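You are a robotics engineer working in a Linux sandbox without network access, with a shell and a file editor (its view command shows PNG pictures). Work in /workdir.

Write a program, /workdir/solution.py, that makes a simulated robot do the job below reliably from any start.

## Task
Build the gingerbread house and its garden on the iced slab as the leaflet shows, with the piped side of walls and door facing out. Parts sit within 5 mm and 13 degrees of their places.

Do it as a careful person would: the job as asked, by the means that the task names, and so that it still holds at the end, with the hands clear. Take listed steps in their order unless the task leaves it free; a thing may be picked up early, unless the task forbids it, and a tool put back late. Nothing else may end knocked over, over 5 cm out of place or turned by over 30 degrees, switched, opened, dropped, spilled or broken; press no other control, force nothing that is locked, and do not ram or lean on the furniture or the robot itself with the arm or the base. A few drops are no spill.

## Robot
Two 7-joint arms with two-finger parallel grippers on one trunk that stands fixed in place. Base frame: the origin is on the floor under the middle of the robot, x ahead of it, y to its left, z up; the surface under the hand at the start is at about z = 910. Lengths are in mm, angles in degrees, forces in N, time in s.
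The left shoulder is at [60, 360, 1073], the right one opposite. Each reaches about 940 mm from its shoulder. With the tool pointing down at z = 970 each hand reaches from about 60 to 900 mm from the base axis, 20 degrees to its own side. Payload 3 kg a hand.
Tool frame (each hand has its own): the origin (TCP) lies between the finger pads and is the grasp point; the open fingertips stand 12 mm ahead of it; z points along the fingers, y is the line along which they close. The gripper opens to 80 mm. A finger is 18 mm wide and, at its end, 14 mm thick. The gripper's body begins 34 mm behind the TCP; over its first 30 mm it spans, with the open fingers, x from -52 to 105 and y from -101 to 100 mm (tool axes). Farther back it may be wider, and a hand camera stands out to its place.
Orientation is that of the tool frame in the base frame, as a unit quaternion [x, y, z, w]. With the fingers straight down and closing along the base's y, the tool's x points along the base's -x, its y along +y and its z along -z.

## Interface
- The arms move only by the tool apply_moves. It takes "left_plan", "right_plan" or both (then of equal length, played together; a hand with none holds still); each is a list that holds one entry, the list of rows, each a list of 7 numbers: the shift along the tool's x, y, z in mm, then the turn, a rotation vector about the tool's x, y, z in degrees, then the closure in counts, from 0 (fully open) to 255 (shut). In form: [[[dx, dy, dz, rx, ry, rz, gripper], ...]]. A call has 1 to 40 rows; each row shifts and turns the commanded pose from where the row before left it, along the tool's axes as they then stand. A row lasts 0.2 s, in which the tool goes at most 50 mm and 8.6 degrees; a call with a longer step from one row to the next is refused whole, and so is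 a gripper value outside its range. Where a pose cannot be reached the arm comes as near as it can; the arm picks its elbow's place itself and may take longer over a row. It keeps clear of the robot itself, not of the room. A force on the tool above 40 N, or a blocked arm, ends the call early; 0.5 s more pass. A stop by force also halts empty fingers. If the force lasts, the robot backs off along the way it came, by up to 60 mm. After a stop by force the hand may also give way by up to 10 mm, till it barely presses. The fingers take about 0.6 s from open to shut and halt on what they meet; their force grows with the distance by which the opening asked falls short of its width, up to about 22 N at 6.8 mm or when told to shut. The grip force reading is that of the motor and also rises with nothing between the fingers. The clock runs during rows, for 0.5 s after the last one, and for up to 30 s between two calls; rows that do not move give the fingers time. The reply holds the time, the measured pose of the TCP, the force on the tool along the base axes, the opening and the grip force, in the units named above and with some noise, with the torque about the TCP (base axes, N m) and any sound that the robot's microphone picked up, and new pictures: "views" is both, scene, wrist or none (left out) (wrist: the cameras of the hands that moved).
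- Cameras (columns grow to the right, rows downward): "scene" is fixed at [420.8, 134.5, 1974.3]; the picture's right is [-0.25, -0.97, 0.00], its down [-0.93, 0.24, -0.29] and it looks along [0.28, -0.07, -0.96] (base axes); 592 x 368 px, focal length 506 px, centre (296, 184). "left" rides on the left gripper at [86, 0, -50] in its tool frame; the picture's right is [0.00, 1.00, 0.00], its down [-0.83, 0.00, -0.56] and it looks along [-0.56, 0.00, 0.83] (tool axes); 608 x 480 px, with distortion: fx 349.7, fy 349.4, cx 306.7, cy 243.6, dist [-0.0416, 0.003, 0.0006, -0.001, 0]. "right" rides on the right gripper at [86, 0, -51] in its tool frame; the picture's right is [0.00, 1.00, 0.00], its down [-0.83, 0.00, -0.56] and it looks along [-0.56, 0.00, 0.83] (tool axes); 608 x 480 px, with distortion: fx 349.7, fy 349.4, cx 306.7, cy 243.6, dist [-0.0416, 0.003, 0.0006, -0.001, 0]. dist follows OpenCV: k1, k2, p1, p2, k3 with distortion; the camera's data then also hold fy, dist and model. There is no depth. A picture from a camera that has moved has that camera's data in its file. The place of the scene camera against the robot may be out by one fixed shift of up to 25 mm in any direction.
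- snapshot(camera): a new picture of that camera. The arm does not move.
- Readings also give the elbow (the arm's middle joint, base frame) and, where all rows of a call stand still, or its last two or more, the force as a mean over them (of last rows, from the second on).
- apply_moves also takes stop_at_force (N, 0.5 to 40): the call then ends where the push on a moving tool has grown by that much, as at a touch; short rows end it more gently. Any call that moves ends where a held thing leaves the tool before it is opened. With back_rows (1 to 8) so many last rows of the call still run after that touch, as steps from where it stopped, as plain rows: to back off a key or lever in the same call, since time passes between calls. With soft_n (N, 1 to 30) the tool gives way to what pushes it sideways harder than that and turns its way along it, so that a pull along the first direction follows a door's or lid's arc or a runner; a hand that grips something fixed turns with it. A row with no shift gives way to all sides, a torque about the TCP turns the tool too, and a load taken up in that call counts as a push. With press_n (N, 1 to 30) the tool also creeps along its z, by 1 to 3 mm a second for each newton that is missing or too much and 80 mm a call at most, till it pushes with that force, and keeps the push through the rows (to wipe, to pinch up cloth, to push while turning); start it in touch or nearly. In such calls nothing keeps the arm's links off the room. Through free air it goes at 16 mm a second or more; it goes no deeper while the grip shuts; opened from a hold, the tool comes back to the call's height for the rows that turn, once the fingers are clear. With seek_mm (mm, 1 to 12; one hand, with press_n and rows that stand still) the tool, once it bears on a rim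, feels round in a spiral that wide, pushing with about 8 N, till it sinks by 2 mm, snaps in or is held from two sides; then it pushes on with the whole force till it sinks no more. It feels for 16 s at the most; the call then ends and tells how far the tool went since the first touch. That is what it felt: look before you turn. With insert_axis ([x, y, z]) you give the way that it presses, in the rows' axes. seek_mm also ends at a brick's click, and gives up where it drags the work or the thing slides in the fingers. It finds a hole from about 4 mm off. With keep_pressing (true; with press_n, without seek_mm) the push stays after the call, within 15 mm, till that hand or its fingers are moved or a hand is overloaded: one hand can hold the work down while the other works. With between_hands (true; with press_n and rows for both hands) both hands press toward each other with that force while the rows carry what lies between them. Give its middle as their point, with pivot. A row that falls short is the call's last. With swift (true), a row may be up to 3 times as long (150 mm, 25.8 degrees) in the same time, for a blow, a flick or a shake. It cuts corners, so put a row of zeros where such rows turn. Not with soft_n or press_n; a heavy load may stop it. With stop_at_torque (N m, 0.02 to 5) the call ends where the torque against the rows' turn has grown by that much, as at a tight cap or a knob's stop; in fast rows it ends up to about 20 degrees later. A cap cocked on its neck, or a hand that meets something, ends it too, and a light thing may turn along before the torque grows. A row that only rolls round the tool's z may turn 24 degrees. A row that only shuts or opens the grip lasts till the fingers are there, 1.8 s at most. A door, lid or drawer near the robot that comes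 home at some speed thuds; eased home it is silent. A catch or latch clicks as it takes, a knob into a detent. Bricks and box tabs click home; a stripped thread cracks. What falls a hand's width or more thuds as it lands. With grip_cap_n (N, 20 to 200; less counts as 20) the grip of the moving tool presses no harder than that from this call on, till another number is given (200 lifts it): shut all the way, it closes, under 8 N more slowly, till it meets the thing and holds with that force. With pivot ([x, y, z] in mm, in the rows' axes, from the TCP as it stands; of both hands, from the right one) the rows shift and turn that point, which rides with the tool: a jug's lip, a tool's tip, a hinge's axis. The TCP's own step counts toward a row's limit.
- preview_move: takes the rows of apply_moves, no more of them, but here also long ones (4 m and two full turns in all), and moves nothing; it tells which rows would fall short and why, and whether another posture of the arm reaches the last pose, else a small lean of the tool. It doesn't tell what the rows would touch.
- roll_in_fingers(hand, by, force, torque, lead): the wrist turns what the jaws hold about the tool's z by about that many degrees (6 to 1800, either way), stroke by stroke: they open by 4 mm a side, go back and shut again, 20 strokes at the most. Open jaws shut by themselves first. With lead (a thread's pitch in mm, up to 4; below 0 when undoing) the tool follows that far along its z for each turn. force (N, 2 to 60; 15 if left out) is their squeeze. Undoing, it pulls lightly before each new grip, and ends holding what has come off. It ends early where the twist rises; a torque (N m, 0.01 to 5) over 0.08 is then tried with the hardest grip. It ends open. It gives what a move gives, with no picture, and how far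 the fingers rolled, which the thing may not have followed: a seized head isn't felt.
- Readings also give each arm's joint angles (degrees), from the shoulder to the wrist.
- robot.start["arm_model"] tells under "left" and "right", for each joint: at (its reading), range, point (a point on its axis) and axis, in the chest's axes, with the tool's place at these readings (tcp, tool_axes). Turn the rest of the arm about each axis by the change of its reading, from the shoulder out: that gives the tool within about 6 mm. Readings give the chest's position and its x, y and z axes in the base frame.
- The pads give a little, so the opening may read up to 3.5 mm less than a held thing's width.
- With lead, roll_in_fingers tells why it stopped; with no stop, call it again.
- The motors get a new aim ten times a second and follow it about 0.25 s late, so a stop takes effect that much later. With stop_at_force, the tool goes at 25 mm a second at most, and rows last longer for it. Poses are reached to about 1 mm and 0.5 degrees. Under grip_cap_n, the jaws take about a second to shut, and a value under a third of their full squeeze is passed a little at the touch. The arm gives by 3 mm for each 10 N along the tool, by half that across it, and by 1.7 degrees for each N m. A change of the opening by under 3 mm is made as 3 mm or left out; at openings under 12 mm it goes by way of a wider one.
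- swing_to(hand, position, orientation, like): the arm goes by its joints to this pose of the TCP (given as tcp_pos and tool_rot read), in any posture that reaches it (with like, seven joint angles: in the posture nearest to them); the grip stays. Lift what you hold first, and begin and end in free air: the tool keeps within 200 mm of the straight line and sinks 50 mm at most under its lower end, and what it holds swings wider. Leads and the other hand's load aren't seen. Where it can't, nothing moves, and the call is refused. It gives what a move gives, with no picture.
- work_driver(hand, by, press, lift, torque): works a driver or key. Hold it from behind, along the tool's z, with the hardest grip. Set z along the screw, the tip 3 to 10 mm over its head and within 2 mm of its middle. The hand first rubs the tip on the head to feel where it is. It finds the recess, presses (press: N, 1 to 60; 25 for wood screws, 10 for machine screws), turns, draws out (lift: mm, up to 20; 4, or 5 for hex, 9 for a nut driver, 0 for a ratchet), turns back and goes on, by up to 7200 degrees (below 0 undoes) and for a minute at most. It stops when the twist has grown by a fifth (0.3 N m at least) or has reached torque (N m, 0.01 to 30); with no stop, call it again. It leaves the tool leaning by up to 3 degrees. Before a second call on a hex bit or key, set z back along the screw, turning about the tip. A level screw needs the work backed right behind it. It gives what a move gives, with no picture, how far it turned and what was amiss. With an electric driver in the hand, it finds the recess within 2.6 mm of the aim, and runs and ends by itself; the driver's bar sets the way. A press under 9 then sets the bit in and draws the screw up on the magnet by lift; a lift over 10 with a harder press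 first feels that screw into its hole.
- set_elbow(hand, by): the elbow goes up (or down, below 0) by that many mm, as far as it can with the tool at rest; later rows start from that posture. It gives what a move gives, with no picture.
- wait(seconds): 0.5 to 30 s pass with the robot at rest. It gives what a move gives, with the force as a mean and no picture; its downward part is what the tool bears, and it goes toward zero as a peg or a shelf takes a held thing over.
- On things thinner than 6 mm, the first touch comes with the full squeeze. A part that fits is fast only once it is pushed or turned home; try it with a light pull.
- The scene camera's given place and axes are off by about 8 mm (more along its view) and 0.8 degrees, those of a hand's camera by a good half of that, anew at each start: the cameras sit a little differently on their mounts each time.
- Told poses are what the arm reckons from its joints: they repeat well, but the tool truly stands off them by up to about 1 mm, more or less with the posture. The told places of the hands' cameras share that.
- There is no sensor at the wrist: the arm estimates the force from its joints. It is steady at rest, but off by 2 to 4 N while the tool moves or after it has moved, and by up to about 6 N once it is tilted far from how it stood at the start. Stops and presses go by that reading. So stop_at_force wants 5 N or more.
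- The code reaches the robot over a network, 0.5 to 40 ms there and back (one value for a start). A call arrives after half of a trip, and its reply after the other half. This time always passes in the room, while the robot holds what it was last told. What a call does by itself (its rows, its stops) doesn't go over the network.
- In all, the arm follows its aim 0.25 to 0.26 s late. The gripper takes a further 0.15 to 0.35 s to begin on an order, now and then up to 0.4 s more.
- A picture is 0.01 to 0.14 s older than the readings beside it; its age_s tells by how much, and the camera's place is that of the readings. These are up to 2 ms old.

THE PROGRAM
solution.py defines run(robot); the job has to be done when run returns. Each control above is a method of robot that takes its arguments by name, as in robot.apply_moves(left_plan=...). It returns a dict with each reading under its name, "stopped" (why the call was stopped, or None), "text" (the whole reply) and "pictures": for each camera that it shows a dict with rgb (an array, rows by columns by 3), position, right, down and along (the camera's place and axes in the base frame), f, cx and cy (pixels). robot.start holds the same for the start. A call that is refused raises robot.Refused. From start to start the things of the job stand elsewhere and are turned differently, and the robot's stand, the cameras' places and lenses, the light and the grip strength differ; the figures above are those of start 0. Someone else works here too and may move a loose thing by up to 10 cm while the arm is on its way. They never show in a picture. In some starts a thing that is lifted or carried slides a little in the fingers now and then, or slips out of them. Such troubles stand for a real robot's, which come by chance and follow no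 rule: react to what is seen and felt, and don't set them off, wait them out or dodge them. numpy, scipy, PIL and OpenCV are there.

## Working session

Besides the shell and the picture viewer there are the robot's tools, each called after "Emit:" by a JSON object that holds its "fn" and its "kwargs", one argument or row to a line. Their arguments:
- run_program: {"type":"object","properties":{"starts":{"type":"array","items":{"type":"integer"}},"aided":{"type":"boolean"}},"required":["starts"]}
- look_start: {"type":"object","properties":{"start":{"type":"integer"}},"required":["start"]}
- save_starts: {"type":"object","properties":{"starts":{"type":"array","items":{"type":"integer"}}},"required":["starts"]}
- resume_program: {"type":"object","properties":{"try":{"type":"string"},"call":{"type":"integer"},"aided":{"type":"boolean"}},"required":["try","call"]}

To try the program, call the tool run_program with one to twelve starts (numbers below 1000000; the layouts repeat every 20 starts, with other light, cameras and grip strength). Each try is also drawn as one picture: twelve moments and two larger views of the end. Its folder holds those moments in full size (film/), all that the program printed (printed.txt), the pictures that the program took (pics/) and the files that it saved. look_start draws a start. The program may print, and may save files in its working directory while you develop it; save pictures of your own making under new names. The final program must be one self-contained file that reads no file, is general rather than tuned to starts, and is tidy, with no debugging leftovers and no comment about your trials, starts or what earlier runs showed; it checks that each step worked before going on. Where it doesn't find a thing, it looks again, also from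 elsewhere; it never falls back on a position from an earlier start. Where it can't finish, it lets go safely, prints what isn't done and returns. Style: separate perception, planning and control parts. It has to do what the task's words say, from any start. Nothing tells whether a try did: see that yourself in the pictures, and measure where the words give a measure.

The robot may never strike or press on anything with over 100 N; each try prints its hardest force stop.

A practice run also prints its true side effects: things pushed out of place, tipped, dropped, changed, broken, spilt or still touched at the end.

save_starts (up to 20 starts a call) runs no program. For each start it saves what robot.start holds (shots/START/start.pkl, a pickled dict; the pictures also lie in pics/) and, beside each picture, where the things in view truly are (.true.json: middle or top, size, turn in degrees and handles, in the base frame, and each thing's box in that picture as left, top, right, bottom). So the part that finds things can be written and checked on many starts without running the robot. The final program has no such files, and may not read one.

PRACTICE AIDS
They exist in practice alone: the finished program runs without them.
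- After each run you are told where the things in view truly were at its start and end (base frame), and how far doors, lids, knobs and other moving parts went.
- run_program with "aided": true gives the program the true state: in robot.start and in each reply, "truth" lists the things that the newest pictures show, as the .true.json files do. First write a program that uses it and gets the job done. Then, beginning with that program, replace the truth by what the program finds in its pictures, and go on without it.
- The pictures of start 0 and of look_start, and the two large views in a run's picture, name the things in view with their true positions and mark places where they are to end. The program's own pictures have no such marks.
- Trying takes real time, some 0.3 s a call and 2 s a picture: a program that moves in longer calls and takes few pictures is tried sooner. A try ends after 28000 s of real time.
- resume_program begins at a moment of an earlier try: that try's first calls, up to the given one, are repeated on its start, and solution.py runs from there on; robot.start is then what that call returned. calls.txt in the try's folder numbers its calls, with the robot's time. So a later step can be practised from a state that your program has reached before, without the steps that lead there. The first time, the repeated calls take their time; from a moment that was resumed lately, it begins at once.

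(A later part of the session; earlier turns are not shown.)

```bash
cd /workdir; head -c 29000 src/d_planning.py
```

```text
# --------------------------------------------------------------------------------------------
# Planning: reach, clearance, routes, viewpoints and grasps
# --------------------------------------------------------------------------------------------

DOWN = turn(y=180)
STANDOFF = 60.0
FULL_REACH = 712.0
UPPER_ARM, FOREARM, WRIST_OFFSET, WRIST_TO_TCP = 326.6, 392.8, 88.0, 207.0
HAND_BALLS = np.array([(0, y, -70, 45) for y in (-68, -23, 23, 68)]
                      + [(88, 0, -70, 32), (0, 0, -15, 45), (0, 0, -140, 55), (0, 0, -215, 62)], float)
SHUT_TIP = box((-9, 9), (-14, 14), (FINGERTIP,))
PUSH_PLAY = 4.0
UNDERSIDE = unit(box((-1, 0, 1), (-1, 0, 1), (-1,)))


class Posture:
    """How an arm stands, elbow up, for each of a stack of tool poses.

    Its slack tells how far the wrist is from flipping over, which it does where the tool tilts up past the forearm's line.
    """

    def __init__(self, shoulder, poses):
        self.poses = poses = np.reshape(poses, (-1, 4, 4))
        axis = poses[:, :3, 2]
        forearm = unit(poses[:, :3, 3] - WRIST_TO_TCP * axis - shoulder)
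        for _ in range(4):
            outwards = unit(forearm - axis * dot(forearm, axis))
            wrist = poses[:, :3, 3] - WRIST_TO_TCP * axis - WRIST_OFFSET * outwards
            along, span = unit(wrist - shoulder), np.linalg.norm(wrist - shoulder, axis=1, keepdims=True)
            above, length = unit(UP - along * along[:, 2:]), np.clip(span, 200, UPPER_ARM + FOREARM - 1)
            ahead = (UPPER_ARM ** 2 - FOREARM ** 2 + length ** 2) / (2 * length)
            rise = np.sqrt(UPPER_ARM ** 2 - ahead ** 2)
            slope = np.arctan2(rise, length - ahead) + np.radians(12.1)
            forearm = along * np.cos(slope) - above * np.sin(slope)
        elbow = shoulder + ahead * along + rise * above
        self.reach, self.bend = span[:, 0], angle_between(forearm, axis) * np.sign(dot(forearm, outwards)[:, 0])
        self.swivel = angle_between(np.cross(forearm, axis), np.cross(above, along))
        self.slack = self.bend * np.clip((135 - self.swivel) / 45, 0.2, 1.4)
        roll = np.degrees(np.arctan2(dot(outwards, poses[:, :3, 1]), -dot(outwards, poses[:, :3, 0])))[:, 0]
        self.roll = (225 - np.sign(shoulder[1]) * roll) % 360 - 225
        self.links = np.stack([elbow + (wrist - elbow) * share for share in np.linspace(0, 1, 6)], 1)

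    @property
    def strain(self):
        """Zero for an easy pose, growing towards the joints' ends, and infinite beyond them."""
        shares = np.array([(self.reach - 680) / (FULL_REACH - 680), (400 - self.reach) / 100, (48 - self.slack) / 32,
                           (self.bend - 140) / 25, (self.swivel - 60) / 50, (np.abs(self.roll + 45) - 120) / 35])
        return np.where(shares.max(0) > 1, np.inf, 2 * (np.maximum(shares, 0) ** 2).sum(0))

    @property
    def underside(self):
        return np.concatenate([self.links[:, k, None] + 70 * UNDERSIDE for k in (3, 4, 5)], 1)

    def balls(self):
        """Centres and radii of balls that cover the arm."""
        centres = np.concatenate([self.links, apply(self.poses, HAND_BALLS[:, :3])], 1)
        return centres, np.r_[np.full(self.links.shape[1], 75), HAND_BALLS[:, 3]]

    def room_from(self, other):
        """For each pose, the distance to the nearest part of another arm's postures."""
        (mine, radii), (theirs, _) = self.balls(), other.balls()
        distances = np.linalg.norm(mine[:, None, :, None] - theirs[None, :, None], axis=-1)
        return (distances - radii[:, None] - radii).min((1, 2, 3))

    def forearm_room(self, other):
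        """For each pose, the forearm's distance from another arm in its pose of the same index."""
        theirs, radii = other.balls()
        return (np.linalg.norm(self.links[:, :, None] - theirs[:, None], axis=-1) - 75 - radii).min((1, 2))


class HeightMap:
    """The heights that a travelling hand has to stay above: the things' tops with a margin."""

    CELL, CORNER, SIZE = 4.0, np.array([0.0, -900.0]), (350, 450)

    def __init__(self, things, margin, lowest):
        tops = np.full(self.SIZE, -np.inf, np.float32)
        for thing in things:
            points = apply(thing.pose, thing.shape.cloud)
            np.maximum.at(tops, self.cells(points), points[:, 2])
        width = 2 * round(margin / self.CELL) + 1
        grown = cv2.dilate(tops, cv2.getStructuringElement(cv2.MORPH_ELLIPSE, (width, width)))
        self.heights = np.maximum(grown + margin, lowest)

    def cells(self, points):
        cells = np.clip(((points[..., :2] - self.CORNER) / self.CELL).astype(int), 0, np.subtract(self.SIZE, 1))
        return cells[..., 0], cells[..., 1]

    def lift(self, posture, points):
        """How far each pose has to rise for the arm, and points that ride on the tool, to be clear."""
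        points = np.concatenate([apply(posture.poses, points), posture.underside], 1)
        return np.maximum((self.heights[self.cells(points)] - points[..., 2]).max(1), 0)


def hand_points(gap):
    cloud = hand_shape(10 * int(np.ceil(gap / 10))).cloud
    return cloud[cloud[:, 2] > -112]


def stride(a, b):
    """The length of a move, with a degree counted as five millimetres."""
    step = untwist(inverse(a) @ b)
    return max(np.linalg.norm(step[:3]), 5 * np.linalg.norm(step[3:]))


def blend(a, b, share):
    return a @ twist(share * untwist(inverse(a) @ b))


def righted(pose, share):
    """A tool's pose with a share of its tilt taken out."""
    return about(pose[:3, 3], twist(share * untwist(aligning(pose[:3, 2], -UP)))) @ pose


def glide(shoulder, start, end):
    """Close poses from start to end in a straight line.

    The tool rolls the way that the wrist can follow, and rights itself meanwhile as far as it takes to keep it from flipping.
    """
    tilt = aligning(start[:3, 2], end[:3, 2])
    roll = untwist(inverse(tilt @ start) @ end)[5]
    wanted, options = min(Posture(shoulder, [start, end]).slack.min() - 1, 35), []
    for righting, way in itertools.product((0, 0.3, 0.6, 1), (roll, roll - np.copysign(360, roll))):
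        path = np.array([righted(placed_at(start[:3, 3] + share * (end - start)[:3, 3], twist(share * untwist(tilt)) @ start)
                                 @ turn(z=share * way), righting * np.sin(np.pi * share))
                         for share in np.linspace(0, 1, int(max(stride(start, end), 5 * abs(way)) / 12) + 2)])
        posture = Posture(shoulder, path)
        options.append((max(wanted - posture.slack.min(), 0) + 100 * (np.abs(np.diff(posture.roll)).max() > 180), path))
        if not options[-1][0]:
            break
    return min(options, key=lambda option: option[0])[1]


def eased(shoulder, path):
    """The path with the tool leaning outwards wherever the arm would not reach otherwise."""
    path = path.copy()
    for _ in range(40):
        for k in np.nonzero(Posture(shoulder, path).reach > FULL_REACH + 1)[0]:
            axis = unit(np.cross(path[k, :3, 3] - shoulder, UP))
            path[k] = about(path[k, :3, 3], turn(*axis)) @ path[k]
    return path


def route(shoulder, start, end, points, heights):
    """A path that rises as far as needed, crosses over all that is in the way, and comes down."""
    path = glide(shoulder, start, end)
    for _ in range(3):
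        levels = path[:, 2, 3] + heights.lift(Posture(shoulder, eased(shoulder, path)), points)
        path[:, 2, 3] = np.minimum(np.maximum.accumulate(levels), np.maximum.accumulate(levels[::-1])[::-1])
        steps = np.arange(len(path))
        path[:, 2, 3] = (path[:, 2, 3] - 12 * np.abs(steps[:, None] - steps)).max(1)
    rise, descent = glide(shoulder, start, path[0]), glide(shoulder, path[-1], end)
    return np.concatenate([[start], eased(shoulder, np.concatenate([rise[1:-1], path, descent[1:-1]])), [end]])


class Viewpoints:
    """The poses from which an arm's camera can look at a point, clear of the scene and the other arm."""

    def __init__(self, shoulder, point, distances, heights, other=None):
        grid = np.array(list(itertools.product(range(-180, 180, 15), range(25, 100, 10), distances, (0, -14, 14))))
        azimuth, depression = np.radians(grid[:, :2].T)
        sights = np.c_[np.cos(depression) * np.cos(azimuth), np.cos(depression) * np.sin(azimuth), -np.sin(depression)]
        eyes = point - grid[:, 2:3] * sights
        poses = np.tile(np.eye(4), (len(grid), 1, 1))
        poses[:, :3, :3] = Rotation.from_euler("ZY", np.c_[grid[:, 0], 124 + grid[:, 1] + grid[:, 3]], True).as_matrix()
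        poses[:, :3, 3] = eyes - poses[:, :3, :3] @ CAMERA_IN_TOOL[:3, 3]
        costs = Posture(shoulder, poses).strain + np.abs(grid[:, 3]) / 20
        keep = np.nonzero(np.isfinite(costs))[0]
        posture = Posture(shoulder, poses[keep])
        free = heights.lift(posture, hand_points(80)[::3]) <= 0
        keep = keep[free if other is None else free & (posture.room_from(other) > 35)]
        self.point, self.poses, self.eyes, self.costs = point, poses[keep], eyes[keep], costs[keep]

    def nearest(self, azimuth, depression):
        """The pose that looks most nearly in the given direction."""
        wish = apply(turn(z=azimuth) @ turn(y=depression), (1, 0, 0))
        askew = (np.degrees(np.arctan2(-self.poses[:, 0, 1], self.poses[:, 1, 1])) - azimuth + 180) % 360 - 180
        return self.poses[np.argmin(self.costs + angle_between(self.point - self.eyes, wish) / 6 + np.abs(askew) / 30)]

    def best_for(self, sights, start):
        """The pose whose pictures tell most about a thing's pose.

        Each sight gives the thing at one of its stations, the other things, and another eye that sees it there.
        """
        known = [np.diag(np.array([5, 5, 5, 8, 8, 8]) ** -2.0) + information(*sight) for sight in sights]
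        costs = self.costs + np.array([stride(start, pose) for pose in self.poses]) / 500
        lever = np.r_[1, 1, 1, np.full(3, np.radians(sights[0][0].shape.radius))] ** 2
        tried = []
        for k in np.argsort(costs):
            if len(tried) < 30 and all(np.linalg.norm(self.eyes[k] - self.eyes[j]) > 70 for _, j in tried):
                doubts = [np.diag(inverse(before + information(thing, others, self.eyes[k]))) @ lever
                          for before, (thing, others, _) in zip(known, sights)]
                tried.append((3 * np.log(doubts).mean() + costs[k], k))
        return self.poses[min(tried)[1]]


def information(thing, others, eye):
    """The normal matrix that a picture from eye would add to the fit of a thing's pose."""
    total = np.zeros((6, 6))
    for colour in thing.colours:
        local, across = outline(thing, colour, others, eye)
        pull = across / dot(across, across)
        slopes = np.c_[pull, np.radians(np.cross(local - thing.shape.middle, pull))]
        total += slopes.T @ slopes
    return total


class Surroundings:
    """The things near some poses of a part, for exact checks of a hand's clearance."""

    def __init__(self, world, part, poses):
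        things, middles, backdrop = world.scene(part), apply(poses, [part.shape.middle]), world.backdrop
        near = [thing for thing in things if np.linalg.norm(thing.middle - middles, axis=-1).min() < thing.shape.radius + 170]
        self.trays = [(inverse(thing.pose), thing.shape) for thing in near if not isinstance(thing, Part)]
        self.edges, self.points = (
            np.vstack([np.zeros((0, 3))] + [apply(thing.pose, thing.shape.cloud if of_parts else thing.shape.edges[0])
                                            for thing in near if isinstance(thing, Part) == of_parts])
            for of_parts in (False, True))
        self.backdrop, self.heights = backdrop, HeightMap(things, 10, TABLE + 20)

    def room(self, pose, gap):
        """The hand's distance from the surroundings, up to 8 mm; that from table and trays counts double."""
        corners = apply(pose, hand_shape(gap).corners)
        low = corners[corners[:, 2] < TABLE + 32]
        room = 2 * min([corners[:, 2].min() - TABLE]
                       + [shape.distance(apply(back, low)).min() for back, shape in self.trays if len(low)])
        if room > 1:
            room = min(room, hand_room(pose, gap, self.points))
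        return min(room, 2 * hand_room(pose, gap, self.edges)) if room > 1 else room

    def hindrance(self, shoulder, tools):
        """For each tool pose, the cost of the arm's strain and of its nearness to the scene and the leaflet."""
        posture = Posture(shoulder, tools)
        corners = apply(inverse(self.backdrop.pose) @ tools, hand_shape(40).corners)
        depths = -self.backdrop.shape.distance(corners.reshape(-1, 3)).reshape(len(tools), -1).min(1)
        costs = np.maximum(posture.strain, Posture(shoulder, shift(z=20) @ tools).strain) + np.maximum(depths, 0) / 10
        return np.where(self.heights.lift(posture, np.zeros((0, 3))) > 0, np.inf, costs)


def hand_room(pose, gap, points):
    """The hand's distance from points, counted up to 8 mm."""
    local = pose[:3, :3].T @ (points - pose[:3, 3]).T
    x, y, z = np.abs(local[0]), np.abs(local[1]), local[2]
    near = ((z < -26) & (((x < 31) & (y < 110)) | ((y < 27) & (x < 115)))) | ((z < 20) & (x < 19) & (y < gap / 2 + 34))
    return hand_shape(gap).distance(local.T[near]).min(initial=8.0) if near.any() else 8.0


@dataclass
class Hold:
    """An arm's grip on a part at some pose, and the opening with which the fingers come or go."""
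    cost: float
    arm: object
    grip: Grip
    part: np.ndarray
    gap: int

    @property
    def tool(self):
        return self.part @ self.grip.pose


class Station:
    """One end of a part's way: the poses that it may have there, each with a cost.

    Where it is picked up, it may be lying otherwise till the fingers shut.
    """

    def __init__(self, world, part, poses, costs, lying=None):
        self.part, self.poses, self.costs, self.lying = part, poses, costs, lying
        self.around = Surroundings(world, part, poses)

    @functools.cache
    def arm_costs(self, arm, grip):
        across = np.maximum(-self.poses[:, 1, 3] * np.sign(arm.shoulder[1]), 0) / 100
        return self.around.hindrance(arm.shoulder, self.poses @ grip.pose) + self.costs + across

    def best_hold(self, arm, grip, limit):
        """The hold with this arm and grip that is easiest and has most room, if one costs less than limit."""
        best, costs = None, self.arm_costs(arm, grip)
        for k in np.argsort(costs):
            if not costs[k] < limit:
                break
            tool = self.poses[k] @ grip.pose
            own_points = apply(self.poses[k] if self.lying is None else self.lying, self.part.shape.cloud)
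            shut_room = self.around.room(tool, round(grip.width))
            for play in (9, 6, 3.5):
                gap, cost = min(80, round(grip.width + 2 * play)), costs[k] + (9 - play) / 6
                needed = max(6 / (max(limit - cost, 0) + 1), 1)
                room = min(shut_room, 2 * hand_room(tool, gap, own_points)) if cost < limit and shut_room > needed else 0
                for step in (0, 15, 35, STANDOFF):
                    for way in (tool @ shift(z=-step), shift(z=step) @ tool)[:1 + bool(step)]:
                        room = min(room, self.around.room(way, gap)) if room > needed else room
                if room > needed:
                    limit = cost + max(6 / room - 1, 0)
                    best = Hold(limit, arm, grip, self.poses[k], gap)
        return best


def level(kind, pose):
    """The pose that looks the same for a sort of part and has its y axis most nearly level."""
    if kind.round:
        return pose @ turn(z=heading(pose[2, :2]))
    return min(pose @ kind.symmetries, key=lambda same: abs(same[2, 1]))


def tip_towards(pose, direction):
    """The shift of a tool that brings the fingertips' foremost edge in a direction to where the TCP was."""
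    return shift(-9 * np.sign(np.round(pose[:3, 0] @ direction, 3)), 0, -FINGERTIP)


def all_grips(part, pose):
    """A part's grips, and more from above on its spans as it lies; the shallower ones stop just short of the table."""
    grips, down = list(part.kind.grips), -level(part.kind, pose)[2, :3]
    for span in part.kind.spans:
        towards, tilts = unit(down - span.closing * (down @ span.closing)), range(-span.tilt, span.tilt + 1, 15)
        for depth in (2.3, 6) * bool(towards @ down > 0.6):
            cost = 4 - depth / 6 + 3 * part.failed_widths.count(span.width)
            grips += [Grip(shift(*depth * towards) @ grip.pose @ tip_towards(grip.pose, towards), grip.width, grip.cost)
                      for grip in pinches(span.closing, span.width, [span.middle], tilts, cost=cost, towards=towards)]
    return grips


def source_of(world, part):
    """Where a part is picked up. A lying rod swings into line as the fingers shut."""
    poses = level(part.kind, part.pose) @ part.kind.symmetries
    swings = (0, -12, 12, -24, 24) if part.kind is WAFERS else (0,)
    return Station(world, part, np.concatenate([about(part.middle, turn(z=swing)) @ poses for swing in swings]),
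                   np.repeat(np.abs(swings) / 4, len(poses)), part.pose)


def plan_transfer(arms, grips, source, target, limit=24.0):
    """The holds, at pick and put, with which one hand most easily takes a part from a source to a target."""
    options = [(grip.cost + source.arm_costs(arm, grip).min() + target.arm_costs(arm, grip).min(), arm, grip)
               for arm, grip in itertools.product(arms, grips)]
    best = None
    for bound, arm, grip in sorted(options, key=lambda option: option[0]):
        if bound >= limit:
            break
        pick = source.best_hold(arm, grip, limit - grip.cost - target.arm_costs(arm, grip).min())
        put = pick and target.best_hold(arm, grip, limit - grip.cost - pick.cost)
        if put:
            best, limit = [pick, put], grip.cost + pick.cost + put.cost - 0.3
    return best


@functools.cache
def room_between_hands(giving, taking):
    """How near two hands on one part come to each other while one arrives and the other leaves."""
    points, other = hand_points(giving.width + 18)[::3], hand_shape(min(80, round(taking.width + 18)))
    return min(other.distance(apply(inverse(taking.pose @ shift(z=-come)) @ giving.pose @ shift(z=-go), points)).min()
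               for come, go in ((0, 0), (30, 0), (STANDOFF, 0), (0, 30), (0, STANDOFF)))


def meeting(part, pick, put, spot, heights):
    """The cost and the part's pose for passing it from one hand to the other above a spot."""
    poses = ANY_TURNS @ shift(*-part.shape.middle)
    poses[:, :3, 3] += spot
    slants = np.array([angle_between((poses @ hold.grip.pose)[:, :3, 2], -UP) for hold in (pick, put)])
    poses, costs = poses[slants.max(0) < 110], ((slants / 60) ** 2).sum(0)[slants.max(0) < 110]
    if not len(poses):
        return np.inf, None

    def postures(back):
        return [Posture(hold.arm.shoulder, poses @ hold.grip.pose @ shift(z=-back)) for hold in (pick, put)]

    poses[:, 2, 3] += np.max([heights.lift(posture, hand_shape(80).corners) for posture in postures(0) + postures(2 * STANDOFF)], 0)
    for giver, taker in (postures(0), postures(2 * STANDOFF)):
        room = np.minimum(giver.forearm_room(taker), taker.forearm_room(giver))
        costs = costs + (giver.strain + taker.strain) / 2 + np.maximum(60 - room, 0) / 10
    return costs.min(), poses[costs.argmin()]


def plan_handover(arms, grips, source, target, spot, heights, limit=36.0):
    """The holds with which one hand picks a part up and gives it above a spot, and the other takes and puts it."""
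    picks, puts = (list(filter(None, (station.best_hold(arm, grip, 16) for arm, grip in itertools.product(arms, choice))))
                   for station, choice in ((source, grips), (target, source.part.kind.grips)))
    pairs = [(pick.grip.cost + pick.cost + 2 * (put.grip.cost + put.cost), pick, put)
             for pick, put in itertools.product(picks, puts) if pick.arm is not put.arm]
    best = None
    for bound, pick, put in sorted(pairs, key=lambda pair: pair[0])[:600]:
        room = room_between_hands(pick.grip, put.grip) if bound < limit else 0
        if room > 5 and bound + 40 / room < limit:
            cost, pose = meeting(source.part, pick, put, spot, heights)
            if bound + 40 / room + cost < limit:
                give, take = (Hold(cost, hold.arm, hold.grip, pose, min(80, round(hold.grip.width + 18))) for hold in (pick, put))
                best, limit = [pick, give, take, put], bound + 40 / room + cost - 0.5
    return best


def seat_of(world, part):
    """Where a part may be let go in or just over its seat."""
    seats, lifts = world.slab.pose @ part.seat @ part.kind.symmetries, (0, 2, 4, 6)
    return Station(world, part, np.concatenate([shift(z=lift) @ seats for lift in lifts]), np.repeat(lifts, len(seats)))


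def settled(part, pose, trays):
    """A part's pose after it has sunk straight onto the tray or the table under its middle."""
    above = np.r_[apply(pose, part.shape.middle)[:2], TABLE + 100]
    surface = max(above[2] - cast(trays, above, above - UP[None])[0][0], TABLE)
    return shift(z=surface - apply(pose, part.shape.corners)[:, 2].min()) @ pose


def clearance(part, pose, things):
    """The least distance of a part at a pose from things, leaving out what it merely rests on."""
    points = apply(shift(z=3) @ pose, part.shape.cloud)
    return min((thing.shape.distance(apply(inverse(thing.pose), points)).min() for thing in things
                if np.linalg.norm(thing.middle - points[0]) < thing.shape.radius + 2 * part.shape.radius + 15), default=15)


def in_slabs_way(world, points, margin=0.0):
    """Whether any of the points lies on the slab or where it may be drawn to."""
    points = apply(inverse(world.slab.pose), points)[..., :2]
    return (np.abs(points - (-105, 0)) < np.add((225, 170), margin)).all(-1).any()


def onward_costs(arms, world, part, poses):
    """For poses that differ only in place and heading, how hard one arm would find the way on to the part's seat."""
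    poses = poses @ inverse(poses[0]) @ level(part.kind, poses[0])
    source, target = Station(world, part, poses, 0), seat_of(world, part)
    costs = [grip.cost + source.arm_costs(arm, grip) + target.arm_costs(arm, grip).min()
             for arm, grip in itertools.product(arms, all_grips(part, poses[0])) if target.arm_costs(arm, grip).min() < 12]
    return np.min([np.full(len(poses), 20), *costs], 0)


def parking_for(arms, world, part, rest, beside_slab=False):
    """Where a part may be let go lying in a given way: on a free spot of the board or near the table's front.

    A gumdrop may lean a little, since it then drops onto its foot.
    """
    others = [thing for thing in world.scene(part) if thing is not world.board]
    points = np.vstack([apply(thing.pose, thing.shape.cloud) for thing in others])
    zones = [apply(world.board.pose, box(range(-88, -57, 10), range(25, 160, 10), (0,)))] * int(part.shape.radius < 60)
    zones += [box((430,), range(y, y + 200, 20), (TABLE,)) for y in ((-320, 140) if beside_slab else (-200, 20))]
    leans = (0, 10, 20, 30) if part.kind in GUMDROP_KINDS.values() else (0,)
    lies_so = level(part.kind, part.pose)[2] @ level(part.kind, rest)[2] > 0.95
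    goals, costs = [], []
    for spots in zones:
        spot = max(spots, key=lambda spot: np.linalg.norm((points - spot)[:, :2], axis=1).min())
        futile = lies_so and np.linalg.norm((part.middle - spot)[:2]) < 20
        for yaw, lean in itertools.product(range(0, 360, 15), leans):
            goal = placed_at(spot, turn(z=yaw) @ turn(y=-lean) @ rest) @ shift(*-part.shape.middle)
            goals.append(shift(z=1) @ settled(part, goal, [world.board]))
            in_the_way = beside_slab and in_slabs_way(world, apply(goal, part.shape.corners), 10)
            costs.append((lean / 15) ** 2 + 8 * futile + max(12 - clearance(part, goals[-1], others), 0)
                         + max(3 - clearance(part, goals[-1], [world.board]), 0) * 5 + 100 * in_the_way)
    onward = np.repeat(onward_costs(arms, world, part, np.array(goals[::len(leans)])), len(leans))
    return Station(world, part, np.array(goals), costs + (onward - onward.min()) / 2)


def openness(arms, part, pose, obstacles):
    """How well a part lies for being taken, in mm: with room from the points that stand higher, and within easy reach."""
    points = apply(pose, part.shape.cloud)
    room = KDTree(obstacles[obstacles[:, 2] > points[:, 2].min() + 3, :2]).query(points[:, :2])[0].min()
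    reach = min(np.linalg.norm(points.mean(0) - arm.shoulder) for arm in arms)
    return min(room, 70) - max(reach - 640, 0) / 3


def drag_moves(arms, world, part):
    """The level moves that bring a part into the open, over known table and past other things, best first."""
    others, trays = world.scene(part), world.trays
    obstacles = np.vstack([apply(thing.pose, thing.shape.cloud) for thing in others])
    least, before = min(clearance(part, part.pose, others), 2) - 1.5, openness(arms, part, part.pose, obstacles)
    ups = [pose[:3, :3] @ rest[2, :3] for pose in part.pose @ part.kind.symmetries for rest in part.kind.rests]
    flat = about(part.middle, aligning(max(ups, key=lambda up: up[2]), UP)) @ part.pose
    options = []
    for way in np.vstack([(tray.pose @ spins(24 if tray is world.slab else 4))[:, :3, 0] for tray in trays]):
        for length in range(10, 261, 10):
            end = settled(part, shift(*length * way) @ flat, trays)
            safe = np.abs(apply(np.array([end, part.pose]), [part.shape.middle])[:, 0, :2] - (650, 0)) / (230, 420)
            if safe[0].max() > max(safe[1].max(), 1) or clearance(part, shift(*length * way) @ part.pose, others) < least:
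                break
            gain = openness(arms, part, end, obstacles) - before
            options += [(length / 8 - gain, length * way)] * bool(gain > 5)
    return [move for _, move in sorted(options, key=lambda option: option[0])]


def plan_stroke(arms, world, part, tools, move):
    """The arm, the tool pose (of the given ones) and the move with which shut fingertips come down and go along."""
    around = Surroundings(world, part, np.array([part.pose, shift(*move) @ part.pose]))
    costs = np.array([around.hindrance(arm.shoulder, tools) + around.hindrance(arm.shoulder, shift(*move) @ tools)
                      for arm in arms]) + np.arange(len(tools)) / 50
    steps = [*np.linspace(0, 1, 6)[:, None] * move, 30 * UP, 60 * UP, move + 30 * UP]
    for a, t in zip(*np.unravel_index(np.argsort(costs, None), costs.shape)):
        if costs[a, t] < 20 and all(around.room(shift(*step) @ tools[t], 0) > 3 for step in steps):
            return arms[a], tools[t], move
    return None


def pushing_tools(part, way):
    """Tool poses with the shut fingertips just behind a part that is to go a given way, the lowest and most upright first."""
    frame = shift(*part.middle) @ turn(z=heading(way))
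    cloud, tools = apply(inverse(frame) @ part.pose, part.shape.cloud), []
    low, high = cloud[:, 2].min(), cloud[:, 2].max()
    leans = ((0, 0), (0, 15), (15, 0), (-15, 0), (0, -10), (0, 30), (30, 0), (-30, 0))
    for height, lean, spin in itertools.product(np.arange(low + 2, high - 4, 6), leans, spins(4)):
        orientation = turn(*lean) @ DOWN @ spin
        tip, back = apply(orientation, SHUT_TIP), -orientation[:3, 2]
        beside = cloud[cloud[:, 2] > height - 1]
        beside = beside - np.outer(beside[:, 2] - height, back / back[2])
        if ((np.abs(beside[:, 1]) < 8) & (beside[:, 2] > height + 3)).sum() > 10:
            rear = beside[np.abs(beside[:, 1]) < 17, 0].min() - PUSH_PLAY
            tools.append(frame @ shift(rear - tip[:, 0].max(), -tip[:, 1].mean(), height - tip[:, 2].min()) @ orientation)
    return np.array(tools)


def dragging_tools(part):
    """Tool poses with the shut fingertips on top of a part."""
    cloud = apply(part.pose, part.shape.cloud)
    spots = (part.middle + box(*[np.array([0, -0.4, 0.4]) * part.shape.radius] * 2, (0,)))[:, :2]
    under = [cloud[np.linalg.norm(cloud[:, :2] - spot, axis=1) < 5] for spot in spots]
    tops = [np.r_[points[:, :2].mean(0), points[:, 2].max()] for points in under if len(points) > 3]
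    return np.array([shift(*top) @ spin @ lean @ tip_towards(lean, -UP) for top in tops
                     for lean in (turn(y=180), turn(y=200), turn(y=160), turn(y=220)) for spin in spins(12)])


def plan_shove(arms, world, part):
    """The stroke that brings a part into the open, and how deep the fingertips bear on it.

    They push it from behind if there is room for them, and else drag it from above.
    """
    moves, on_top = drag_moves(arms, world, part)[:60], dragging_tools(part)
    pushes = ((pushing_tools(part, unit(move)), move + PUSH_PLAY * unit(move), 0) for move in moves)
    drags = ((on_top, move, 1.2 if part.kind.squeeze else 3) for move in moves[:30])
    for tools, mov
```

```bash
cd /workdir; tail -c +29001 src/d_planning.py; cat src/e_control.py
```

```text
e, depth in itertools.chain(pushes, drags):
        stroke = len(tools) and plan_stroke(arms, world, part, tools, move)
        if stroke:
            return *stroke, depth
    return None


def plan_nudge(arms, world, part):
    """The stroke that pushes a part, which leans in its slot, back onto its foot."""
    top = 0.8 * part.shape.corners[:, 2].max() * UP
    move = (apply(world.slab.pose @ part.seat, top) - apply(part.pose, top)) * (1, 1, 0)
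    way = unit(move)
    start = apply(part.pose, top) - 100 * way
    start += (min(cast([part], start, start + way[None])[0][0], 100) - 9) * way
    leans = [turn(z=heading(way)) @ turn(y=tilt) @ spin for tilt in range(160, 119, -10) for spin in spins(2)]
    tools = np.array([shift(*start + aside * np.cross(way, UP)) @ lean @ tip_towards(lean, way)
                      for aside in (0, -8, 8) for lean in leans])
    return plan_stroke(arms, world, part, tools, move + 7.5 * way)


def footprint_room(tray, others, move):
    """The least distance from other things that a tray keeps while it slides by a level move."""
    points = np.vstack([apply(thing.pose, thing.shape.cloud) for thing in others])
    points = apply(inverse(tray.pose), points[points[:, 2] < TABLE + 25])
    low, high = tray.shape.corners.min(0)[:2], tray.shape.corners.max(0)[:2]
    steps = np.linspace(0, 1, 12)[:, None, None] * (move @ tray.pose[:3, :3])[:2]
    return np.maximum(low - points[:, :2] + steps, points[:, :2] - steps - high).max(2).min()


def plan_draw(tray, shoulder, point, reach, others):
    """The shortest slide of a tray, clear of other things, that brings a point on it within reach of a shoulder."""
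    moves = box(range(0, -241, -8), range(-32, 33, 8), (0,))
    excess = np.linalg.norm((apply(tray.pose, point) + moves - shoulder)[:, :2], axis=1) - reach
    costs = np.linalg.norm(moves * [1, 1.5, 1], axis=1) + 20 * np.maximum(excess, 0)
    wanted = min(footprint_room(tray, others, np.zeros(3)), 8)
    return moves[min(np.argsort(costs)[:100],
                     key=lambda k: costs[k] + 15 * max(wanted - footprint_room(tray, others, moves[k]), 0))]


# --------------------------------------------------------------------------------------------
# Control: the arms
# --------------------------------------------------------------------------------------------

HOVER = 20.0
GRIP_FORCE, NO_CAP, FIRM = 20.0, 200.0, 0.5
EASY_JOINTS = [0, -35, 0, 140, 0, 75, 0]


class Setback(Exception):
    """A step did not work; the message says what was seen or felt."""


class Slip(Setback):
    """The robot has felt a held thing leave the fingers."""


class Tangle(Setback):
    """A joint has come to its end."""


def paced(path, speed):
    """The poses, one for each row, that follow a path at up to speed mm a row, gently at both ends."""
    marks = np.r_[0, np.cumsum([stride(a, b) for a, b in itertools.pairwise(path)])]
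    poses, done = [], 0.0
    while done < marks[-1] - 0.01:
        done = min(done + min(speed, 7 + 0.7 * done, 4 + 0.4 * (marks[-1] - done)), marks[-1])
        k = np.searchsorted(marks, done)
        poses.append(blend(path[k - 1], path[k], (done - marks[k - 1]) / (marks[k] - marks[k - 1])))
    return poses


class Arm:
    """One arm with its hand and camera."""

    def __init__(self, rig, side):
        self.rig, self.side, self.camera, self.closure = rig, side, Camera(), 0
        start = rig.robot.start
        self.shoulder = np.add(start["chest position"], start["arm_model"][side]["point"][0])
        self.rest = shift(390, np.sign(self.shoulder[1]) * 500, TABLE + 260) @ DOWN
        self.hand = Thing("hand", hand_shape(80))
        self.read(start)

    @property
    def pose(self):
        return self.hand.pose

    @property
    def posture(self):
        return Posture(self.shoulder, self.pose)

    @property
    def contorted(self):
        """Whether the elbow has wandered to the side or the wrist has flipped over."""
        return abs(self.joints[2]) > 45 or abs(self.joints[4]) > 125 or self.joints[5] < 0

    def read(self, reply):
        self.gap, self.force = reply[f"{self.side}_finger_gap"], np.array(reply[f"{self.side}_wrist_force"])
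        self.grip_force, self.joints = reply[f"{self.side}_finger_force"], np.array(reply[f"{self.side}_joint angles"])
        pose = shift(*reply[f"{self.side}_tcp_pos"])
        pose[:3, :3] = Rotation.from_quat(reply[f"{self.side}_tool_rot"]).as_matrix()
        self.hand.pose, self.hand.shape = pose, hand_shape(round(self.gap))

    def play(self, poses, **options):
        """Plays one row for each pose, counted from where the tool is. Returns why it stopped early, or None."""
        stopped, last = None, self.pose
        while poses and not stopped:
            chunk, poses = poses[:40], poses[40:]
            rows = [[*map(float, untwist(inverse(a) @ b)), self.closure] for a, b in itertools.pairwise([last, *chunk])]
            reply, last = self.rig.call("apply_moves", **{f"{self.side}_plan": [rows]}, **options), chunk[-1]
            stopped = reply["stopped"] or next((line for line in reply["text"].splitlines() if "out of reach" in line), None)
        return stopped

    def follow(self, path, speed):
        """Follows a path through free air to its end. If it cannot, it goes back a little along the way it came."""
        poses = paced([self.pose, *path], speed) + [path[-1]]
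        stopped = self.play(poses)
        if not stopped and stride(self.pose, path[-1]) > 5:
            stopped = self.play(paced([self.pose, path[-1]], speed) + [path[-1]])
        if stopped and "left the tool" in stopped:
            raise Slip(f"the {self.side} hand has lost its hold")
        if stopped or stride(self.pose, path[-1]) > 8:
            passed = poses[:np.argmin([stride(self.pose, pose) for pose in poses])]
            self.play(paced([self.pose, *passed[:-5:-1]], speed / 2))
            trouble = Tangle if stopped and "at its end" in stopped else Setback
            raise trouble(f"the {self.side} arm did not arrive ({stopped or 'it fell short'})")

    def feel_way(self, pose, speed=3.0, force=8.0):
        """Goes slowly straight to a pose, unless it meets something. Returns how far it stays short."""
        self.play(paced([self.pose, pose], speed) + [pose], stop_at_force=force)
        return np.linalg.norm((pose - self.pose)[:3, 3])

    def settle(self, pose, point, tolerance=0.25):
        """Takes a pose so exactly that a point in the tool frame is within tolerance, sideways."""
        self.follow([pose], 6)
        for _ in range(4):
            error = apply(pose, point) - apply(self.pose, point)
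            if np.linalg.norm(error[:2]) < tolerance:
                break
            self.follow([shift(*0.8 * error[:2]) @ self.pose], 6)

    def back_off(self):
        """Draws the fingers straight back from what lies between them."""
        self.follow([self.pose @ shift(z=-STANDOFF)], 10)

    def rise(self, height):
        """Goes straight up by a height, or as much of it as the arm reaches."""
        self.play(paced([self.pose, shift(z=height) @ self.pose], 10))

    def press(self, pose, force=17.0):
        """Goes down towards a pose till the fingertips touch, and then bears on what they touch."""
        self.feel_way(pose, 1.2, 6)
        for _ in range(8):
            if self.force[2] > force:
                return
            self.play([shift(z=-np.clip((force - self.force[2]) / 3, 1, 3)) @ self.pose] * 3)
        raise Setback("the fingertips find nothing to bear on")

    def set_opening(self, gap):
        """Takes the fingers to a width, or as far as what lies between them allows, and waits till they rest."""
        self.closure, cap = round(255 * (1 - gap / 80)), NO_CAP if gap else GRIP_FORCE
        for _ in range(5):
            before = self.gap
            if not self.play([self.pose], grip_cap_n=cap) and (abs(self.gap - before) < 0.4 or self.gap > 79):
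                return

    def holds(self, width, least=0.2):
        """Whether the fingers bear on something of about this width with at least a given force."""
        forces = []
        while len(forces) < 4 and sum(forces) < 4:
            self.play([self.pose])
            forces.append(self.grip_force)
        return np.mean(forces) > least and -4.5 < self.gap - width < 2.5

    def grasp(self, width, squeeze):
        """Shuts the fingers, or squeezes a soft part, anew and a little tighter if it gives. Returns whether they hold."""
        opening = width - squeeze if squeeze else 0
        self.set_opening(opening)
        for _ in range(3 if squeeze else 0):
            if self.holds(width, FIRM):
                return True
            opening = min(opening, self.gap - 0.9)
            self.set_opening(width + 3.5)
            self.set_opening(opening)
        return self.holds(width, FIRM)


class Rig:
    """Both arms, kept out of each other's way."""

    def __init__(self, robot, world):
        self.robot, self.world = robot, world
        self.arms = self.left, self.right = Arm(self, "left"), Arm(self, "right")
        self.lowest = TABLE + 150

    def call(self, control, **arguments):
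        """Uses one of the robot's controls and takes in the readings."""
        try:
            reply = getattr(self.robot, control)(**arguments)
        except self.robot.Refused as refusal:
            raise Setback(f"the robot refused: {refusal}") from refusal
        for arm in self.arms:
            arm.read(reply)
        return reply

    def other(self, arm):
        return self.right if arm is self.left else self.left

    def idle_arms(self):
        return [arm for arm in self.arms if not self.world.load(arm.hand)]

    def nearer_arm(self, point):
        return min(self.idle_arms(), key=lambda arm: np.linalg.norm(point - arm.shoulder))

    def heights(self, margin):
        world = self.world
        things = [thing for thing in [*world.scene(), world.backdrop]
                  if thing.known and thing.carrier not in (self.left.hand, self.right.hand)]
        return HeightMap(things, margin, self.lowest)

    def bulk(self, arm):
        """Points in the tool frame that cover the hand and what it holds."""
        load = [apply(part.local, part.shape.cloud) for part in self.world.load(arm.hand)]
        return np.vstack([hand_points(min(arm.gap, 80)), *load])

    def path_to(self, arm, target):
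        return route(arm.shoulder, arm.pose, target, self.bulk(arm), self.heights(22 if arm in self.idle_arms() else 14))

    def room_on_way(self, arm, poses):
        """How near an arm comes to the other one, as that stands, at some poses."""
        return Posture(arm.shoulder, poses).room_from(self.other(arm).posture).min()

    def go(self, arm, target):
        """Takes the hand, and what it holds, over everything on the table to a pose."""
        speed = 40 if arm in self.idle_arms() else 24
        try:
            arm.follow(self.path_to(arm, target), speed)
        except Tangle:
            self.unwind(arm)
            arm.follow(self.path_to(arm, target), speed)

    def travel(self, arm, target):
        """Goes to a pose; an idle arm in the way gives way."""
        if stride(arm.pose, target) < 1:
            return
        other = self.other(arm)
        if arm in self.idle_arms() and arm.contorted:
            self.unwind(arm)
        self.make_way(arm, self.path_to(arm, target))
        try:
            self.go(arm, target)
        except Slip:
            raise
        except Setback:
            if other not in self.idle_arms() or stride(other.pose, other.rest) < 10:
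                raise
            self.withdraw(other)
            self.go(arm, target)

    def retreat(self, arm):
        """Where a hand is out of the other's way: at rest, or with a load on its own side near the table's front."""
        if arm in self.idle_arms():
            return arm.rest
        pose = placed_at((450, np.sign(arm.shoulder[1]) * 200, TABLE + 100), DOWN)
        return shift(z=self.heights(14).lift(Posture(arm.shoulder, pose), self.bulk(arm))[0]) @ pose

    def withdraw(self, arm):
        """Takes a hand out of the other's way. If the other arm bars the way back, that one goes first."""
        other = self.other(arm)
        mine, theirs = (self.room_on_way(each, self.path_to(each, self.retreat(each))) for each in (arm, other))
        if mine < min(25, theirs - 15):
            self.go(other, self.retreat(other))
        try:
            self.go(arm, self.retreat(arm))
        except Slip:
            raise
        except Setback:
            self.go(other, self.retreat(other))
            self.go(arm, self.retreat(arm))

    def make_way(self, arm, poses):
        if self.other(arm) in self.idle_arms() and self.room_on_way(arm, poses) < 25:
            self.withdraw(self.other(arm))

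    def unwind(self, arm):
        """Swings an arm back to its usual posture, high over its own side of the table."""
        pose = shift(430, np.sign(arm.shoulder[1]) * 330, TABLE + 300) @ DOWN
        with contextlib.suppress(Setback):
            arm.follow(self.path_to(arm, placed_at(arm.pose[:3, 3] * (1, 1, 0) + pose[2, 3] * UP, righted(arm.pose, 0.5))), 24)
        self.call("swing_to", hand=arm.side, position=pose[:3, 3].tolist(), like=EASY_JOINTS,
                  orientation=Rotation.from_matrix(pose[:3, :3]).as_quat().tolist())

    def shot(self, arm, picture=None):
        """A new picture of an arm's camera, or a given one, with the hands as they stand."""
        picture = picture or self.robot.snapshot(camera=arm.side)["pictures"][arm.side]
        return Shot(picture, arm.camera, [Thing("hand", each.hand.shape, pose=each.pose) for each in self.arms])

    def viewpoints(self, arm, point, distances, avoided=None):
        """Where an arm can look at a point from, clear of the given poses of the other arm."""
        other = self.other(arm)
        if avoided is None:
            avoided = other.rest if other in self.idle_arms() else other.pose
        views = Viewpoints(arm.shoulder, point, distances, self.heights(22), Posture(other.shoulder, avoided))
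        if not len(views.poses):
            raise Setback(f"the {arm.side} camera cannot get a view")
        return views

    def look_from(self, arm, pose):
        self.travel(arm, pose)
        if arm.closure:
            arm.set_opening(80)
        return self.shot(arm)

    def look_at(self, arm, point, distance, azimuth, depression):
        """A picture of a point from about the given side, counted from the way that the arm points."""
        views = self.viewpoints(arm, point, (distance, 1.25 * distance))
        return self.look_from(arm, views.nearest(heading(point - arm.shoulder) + azimuth, depression))
```

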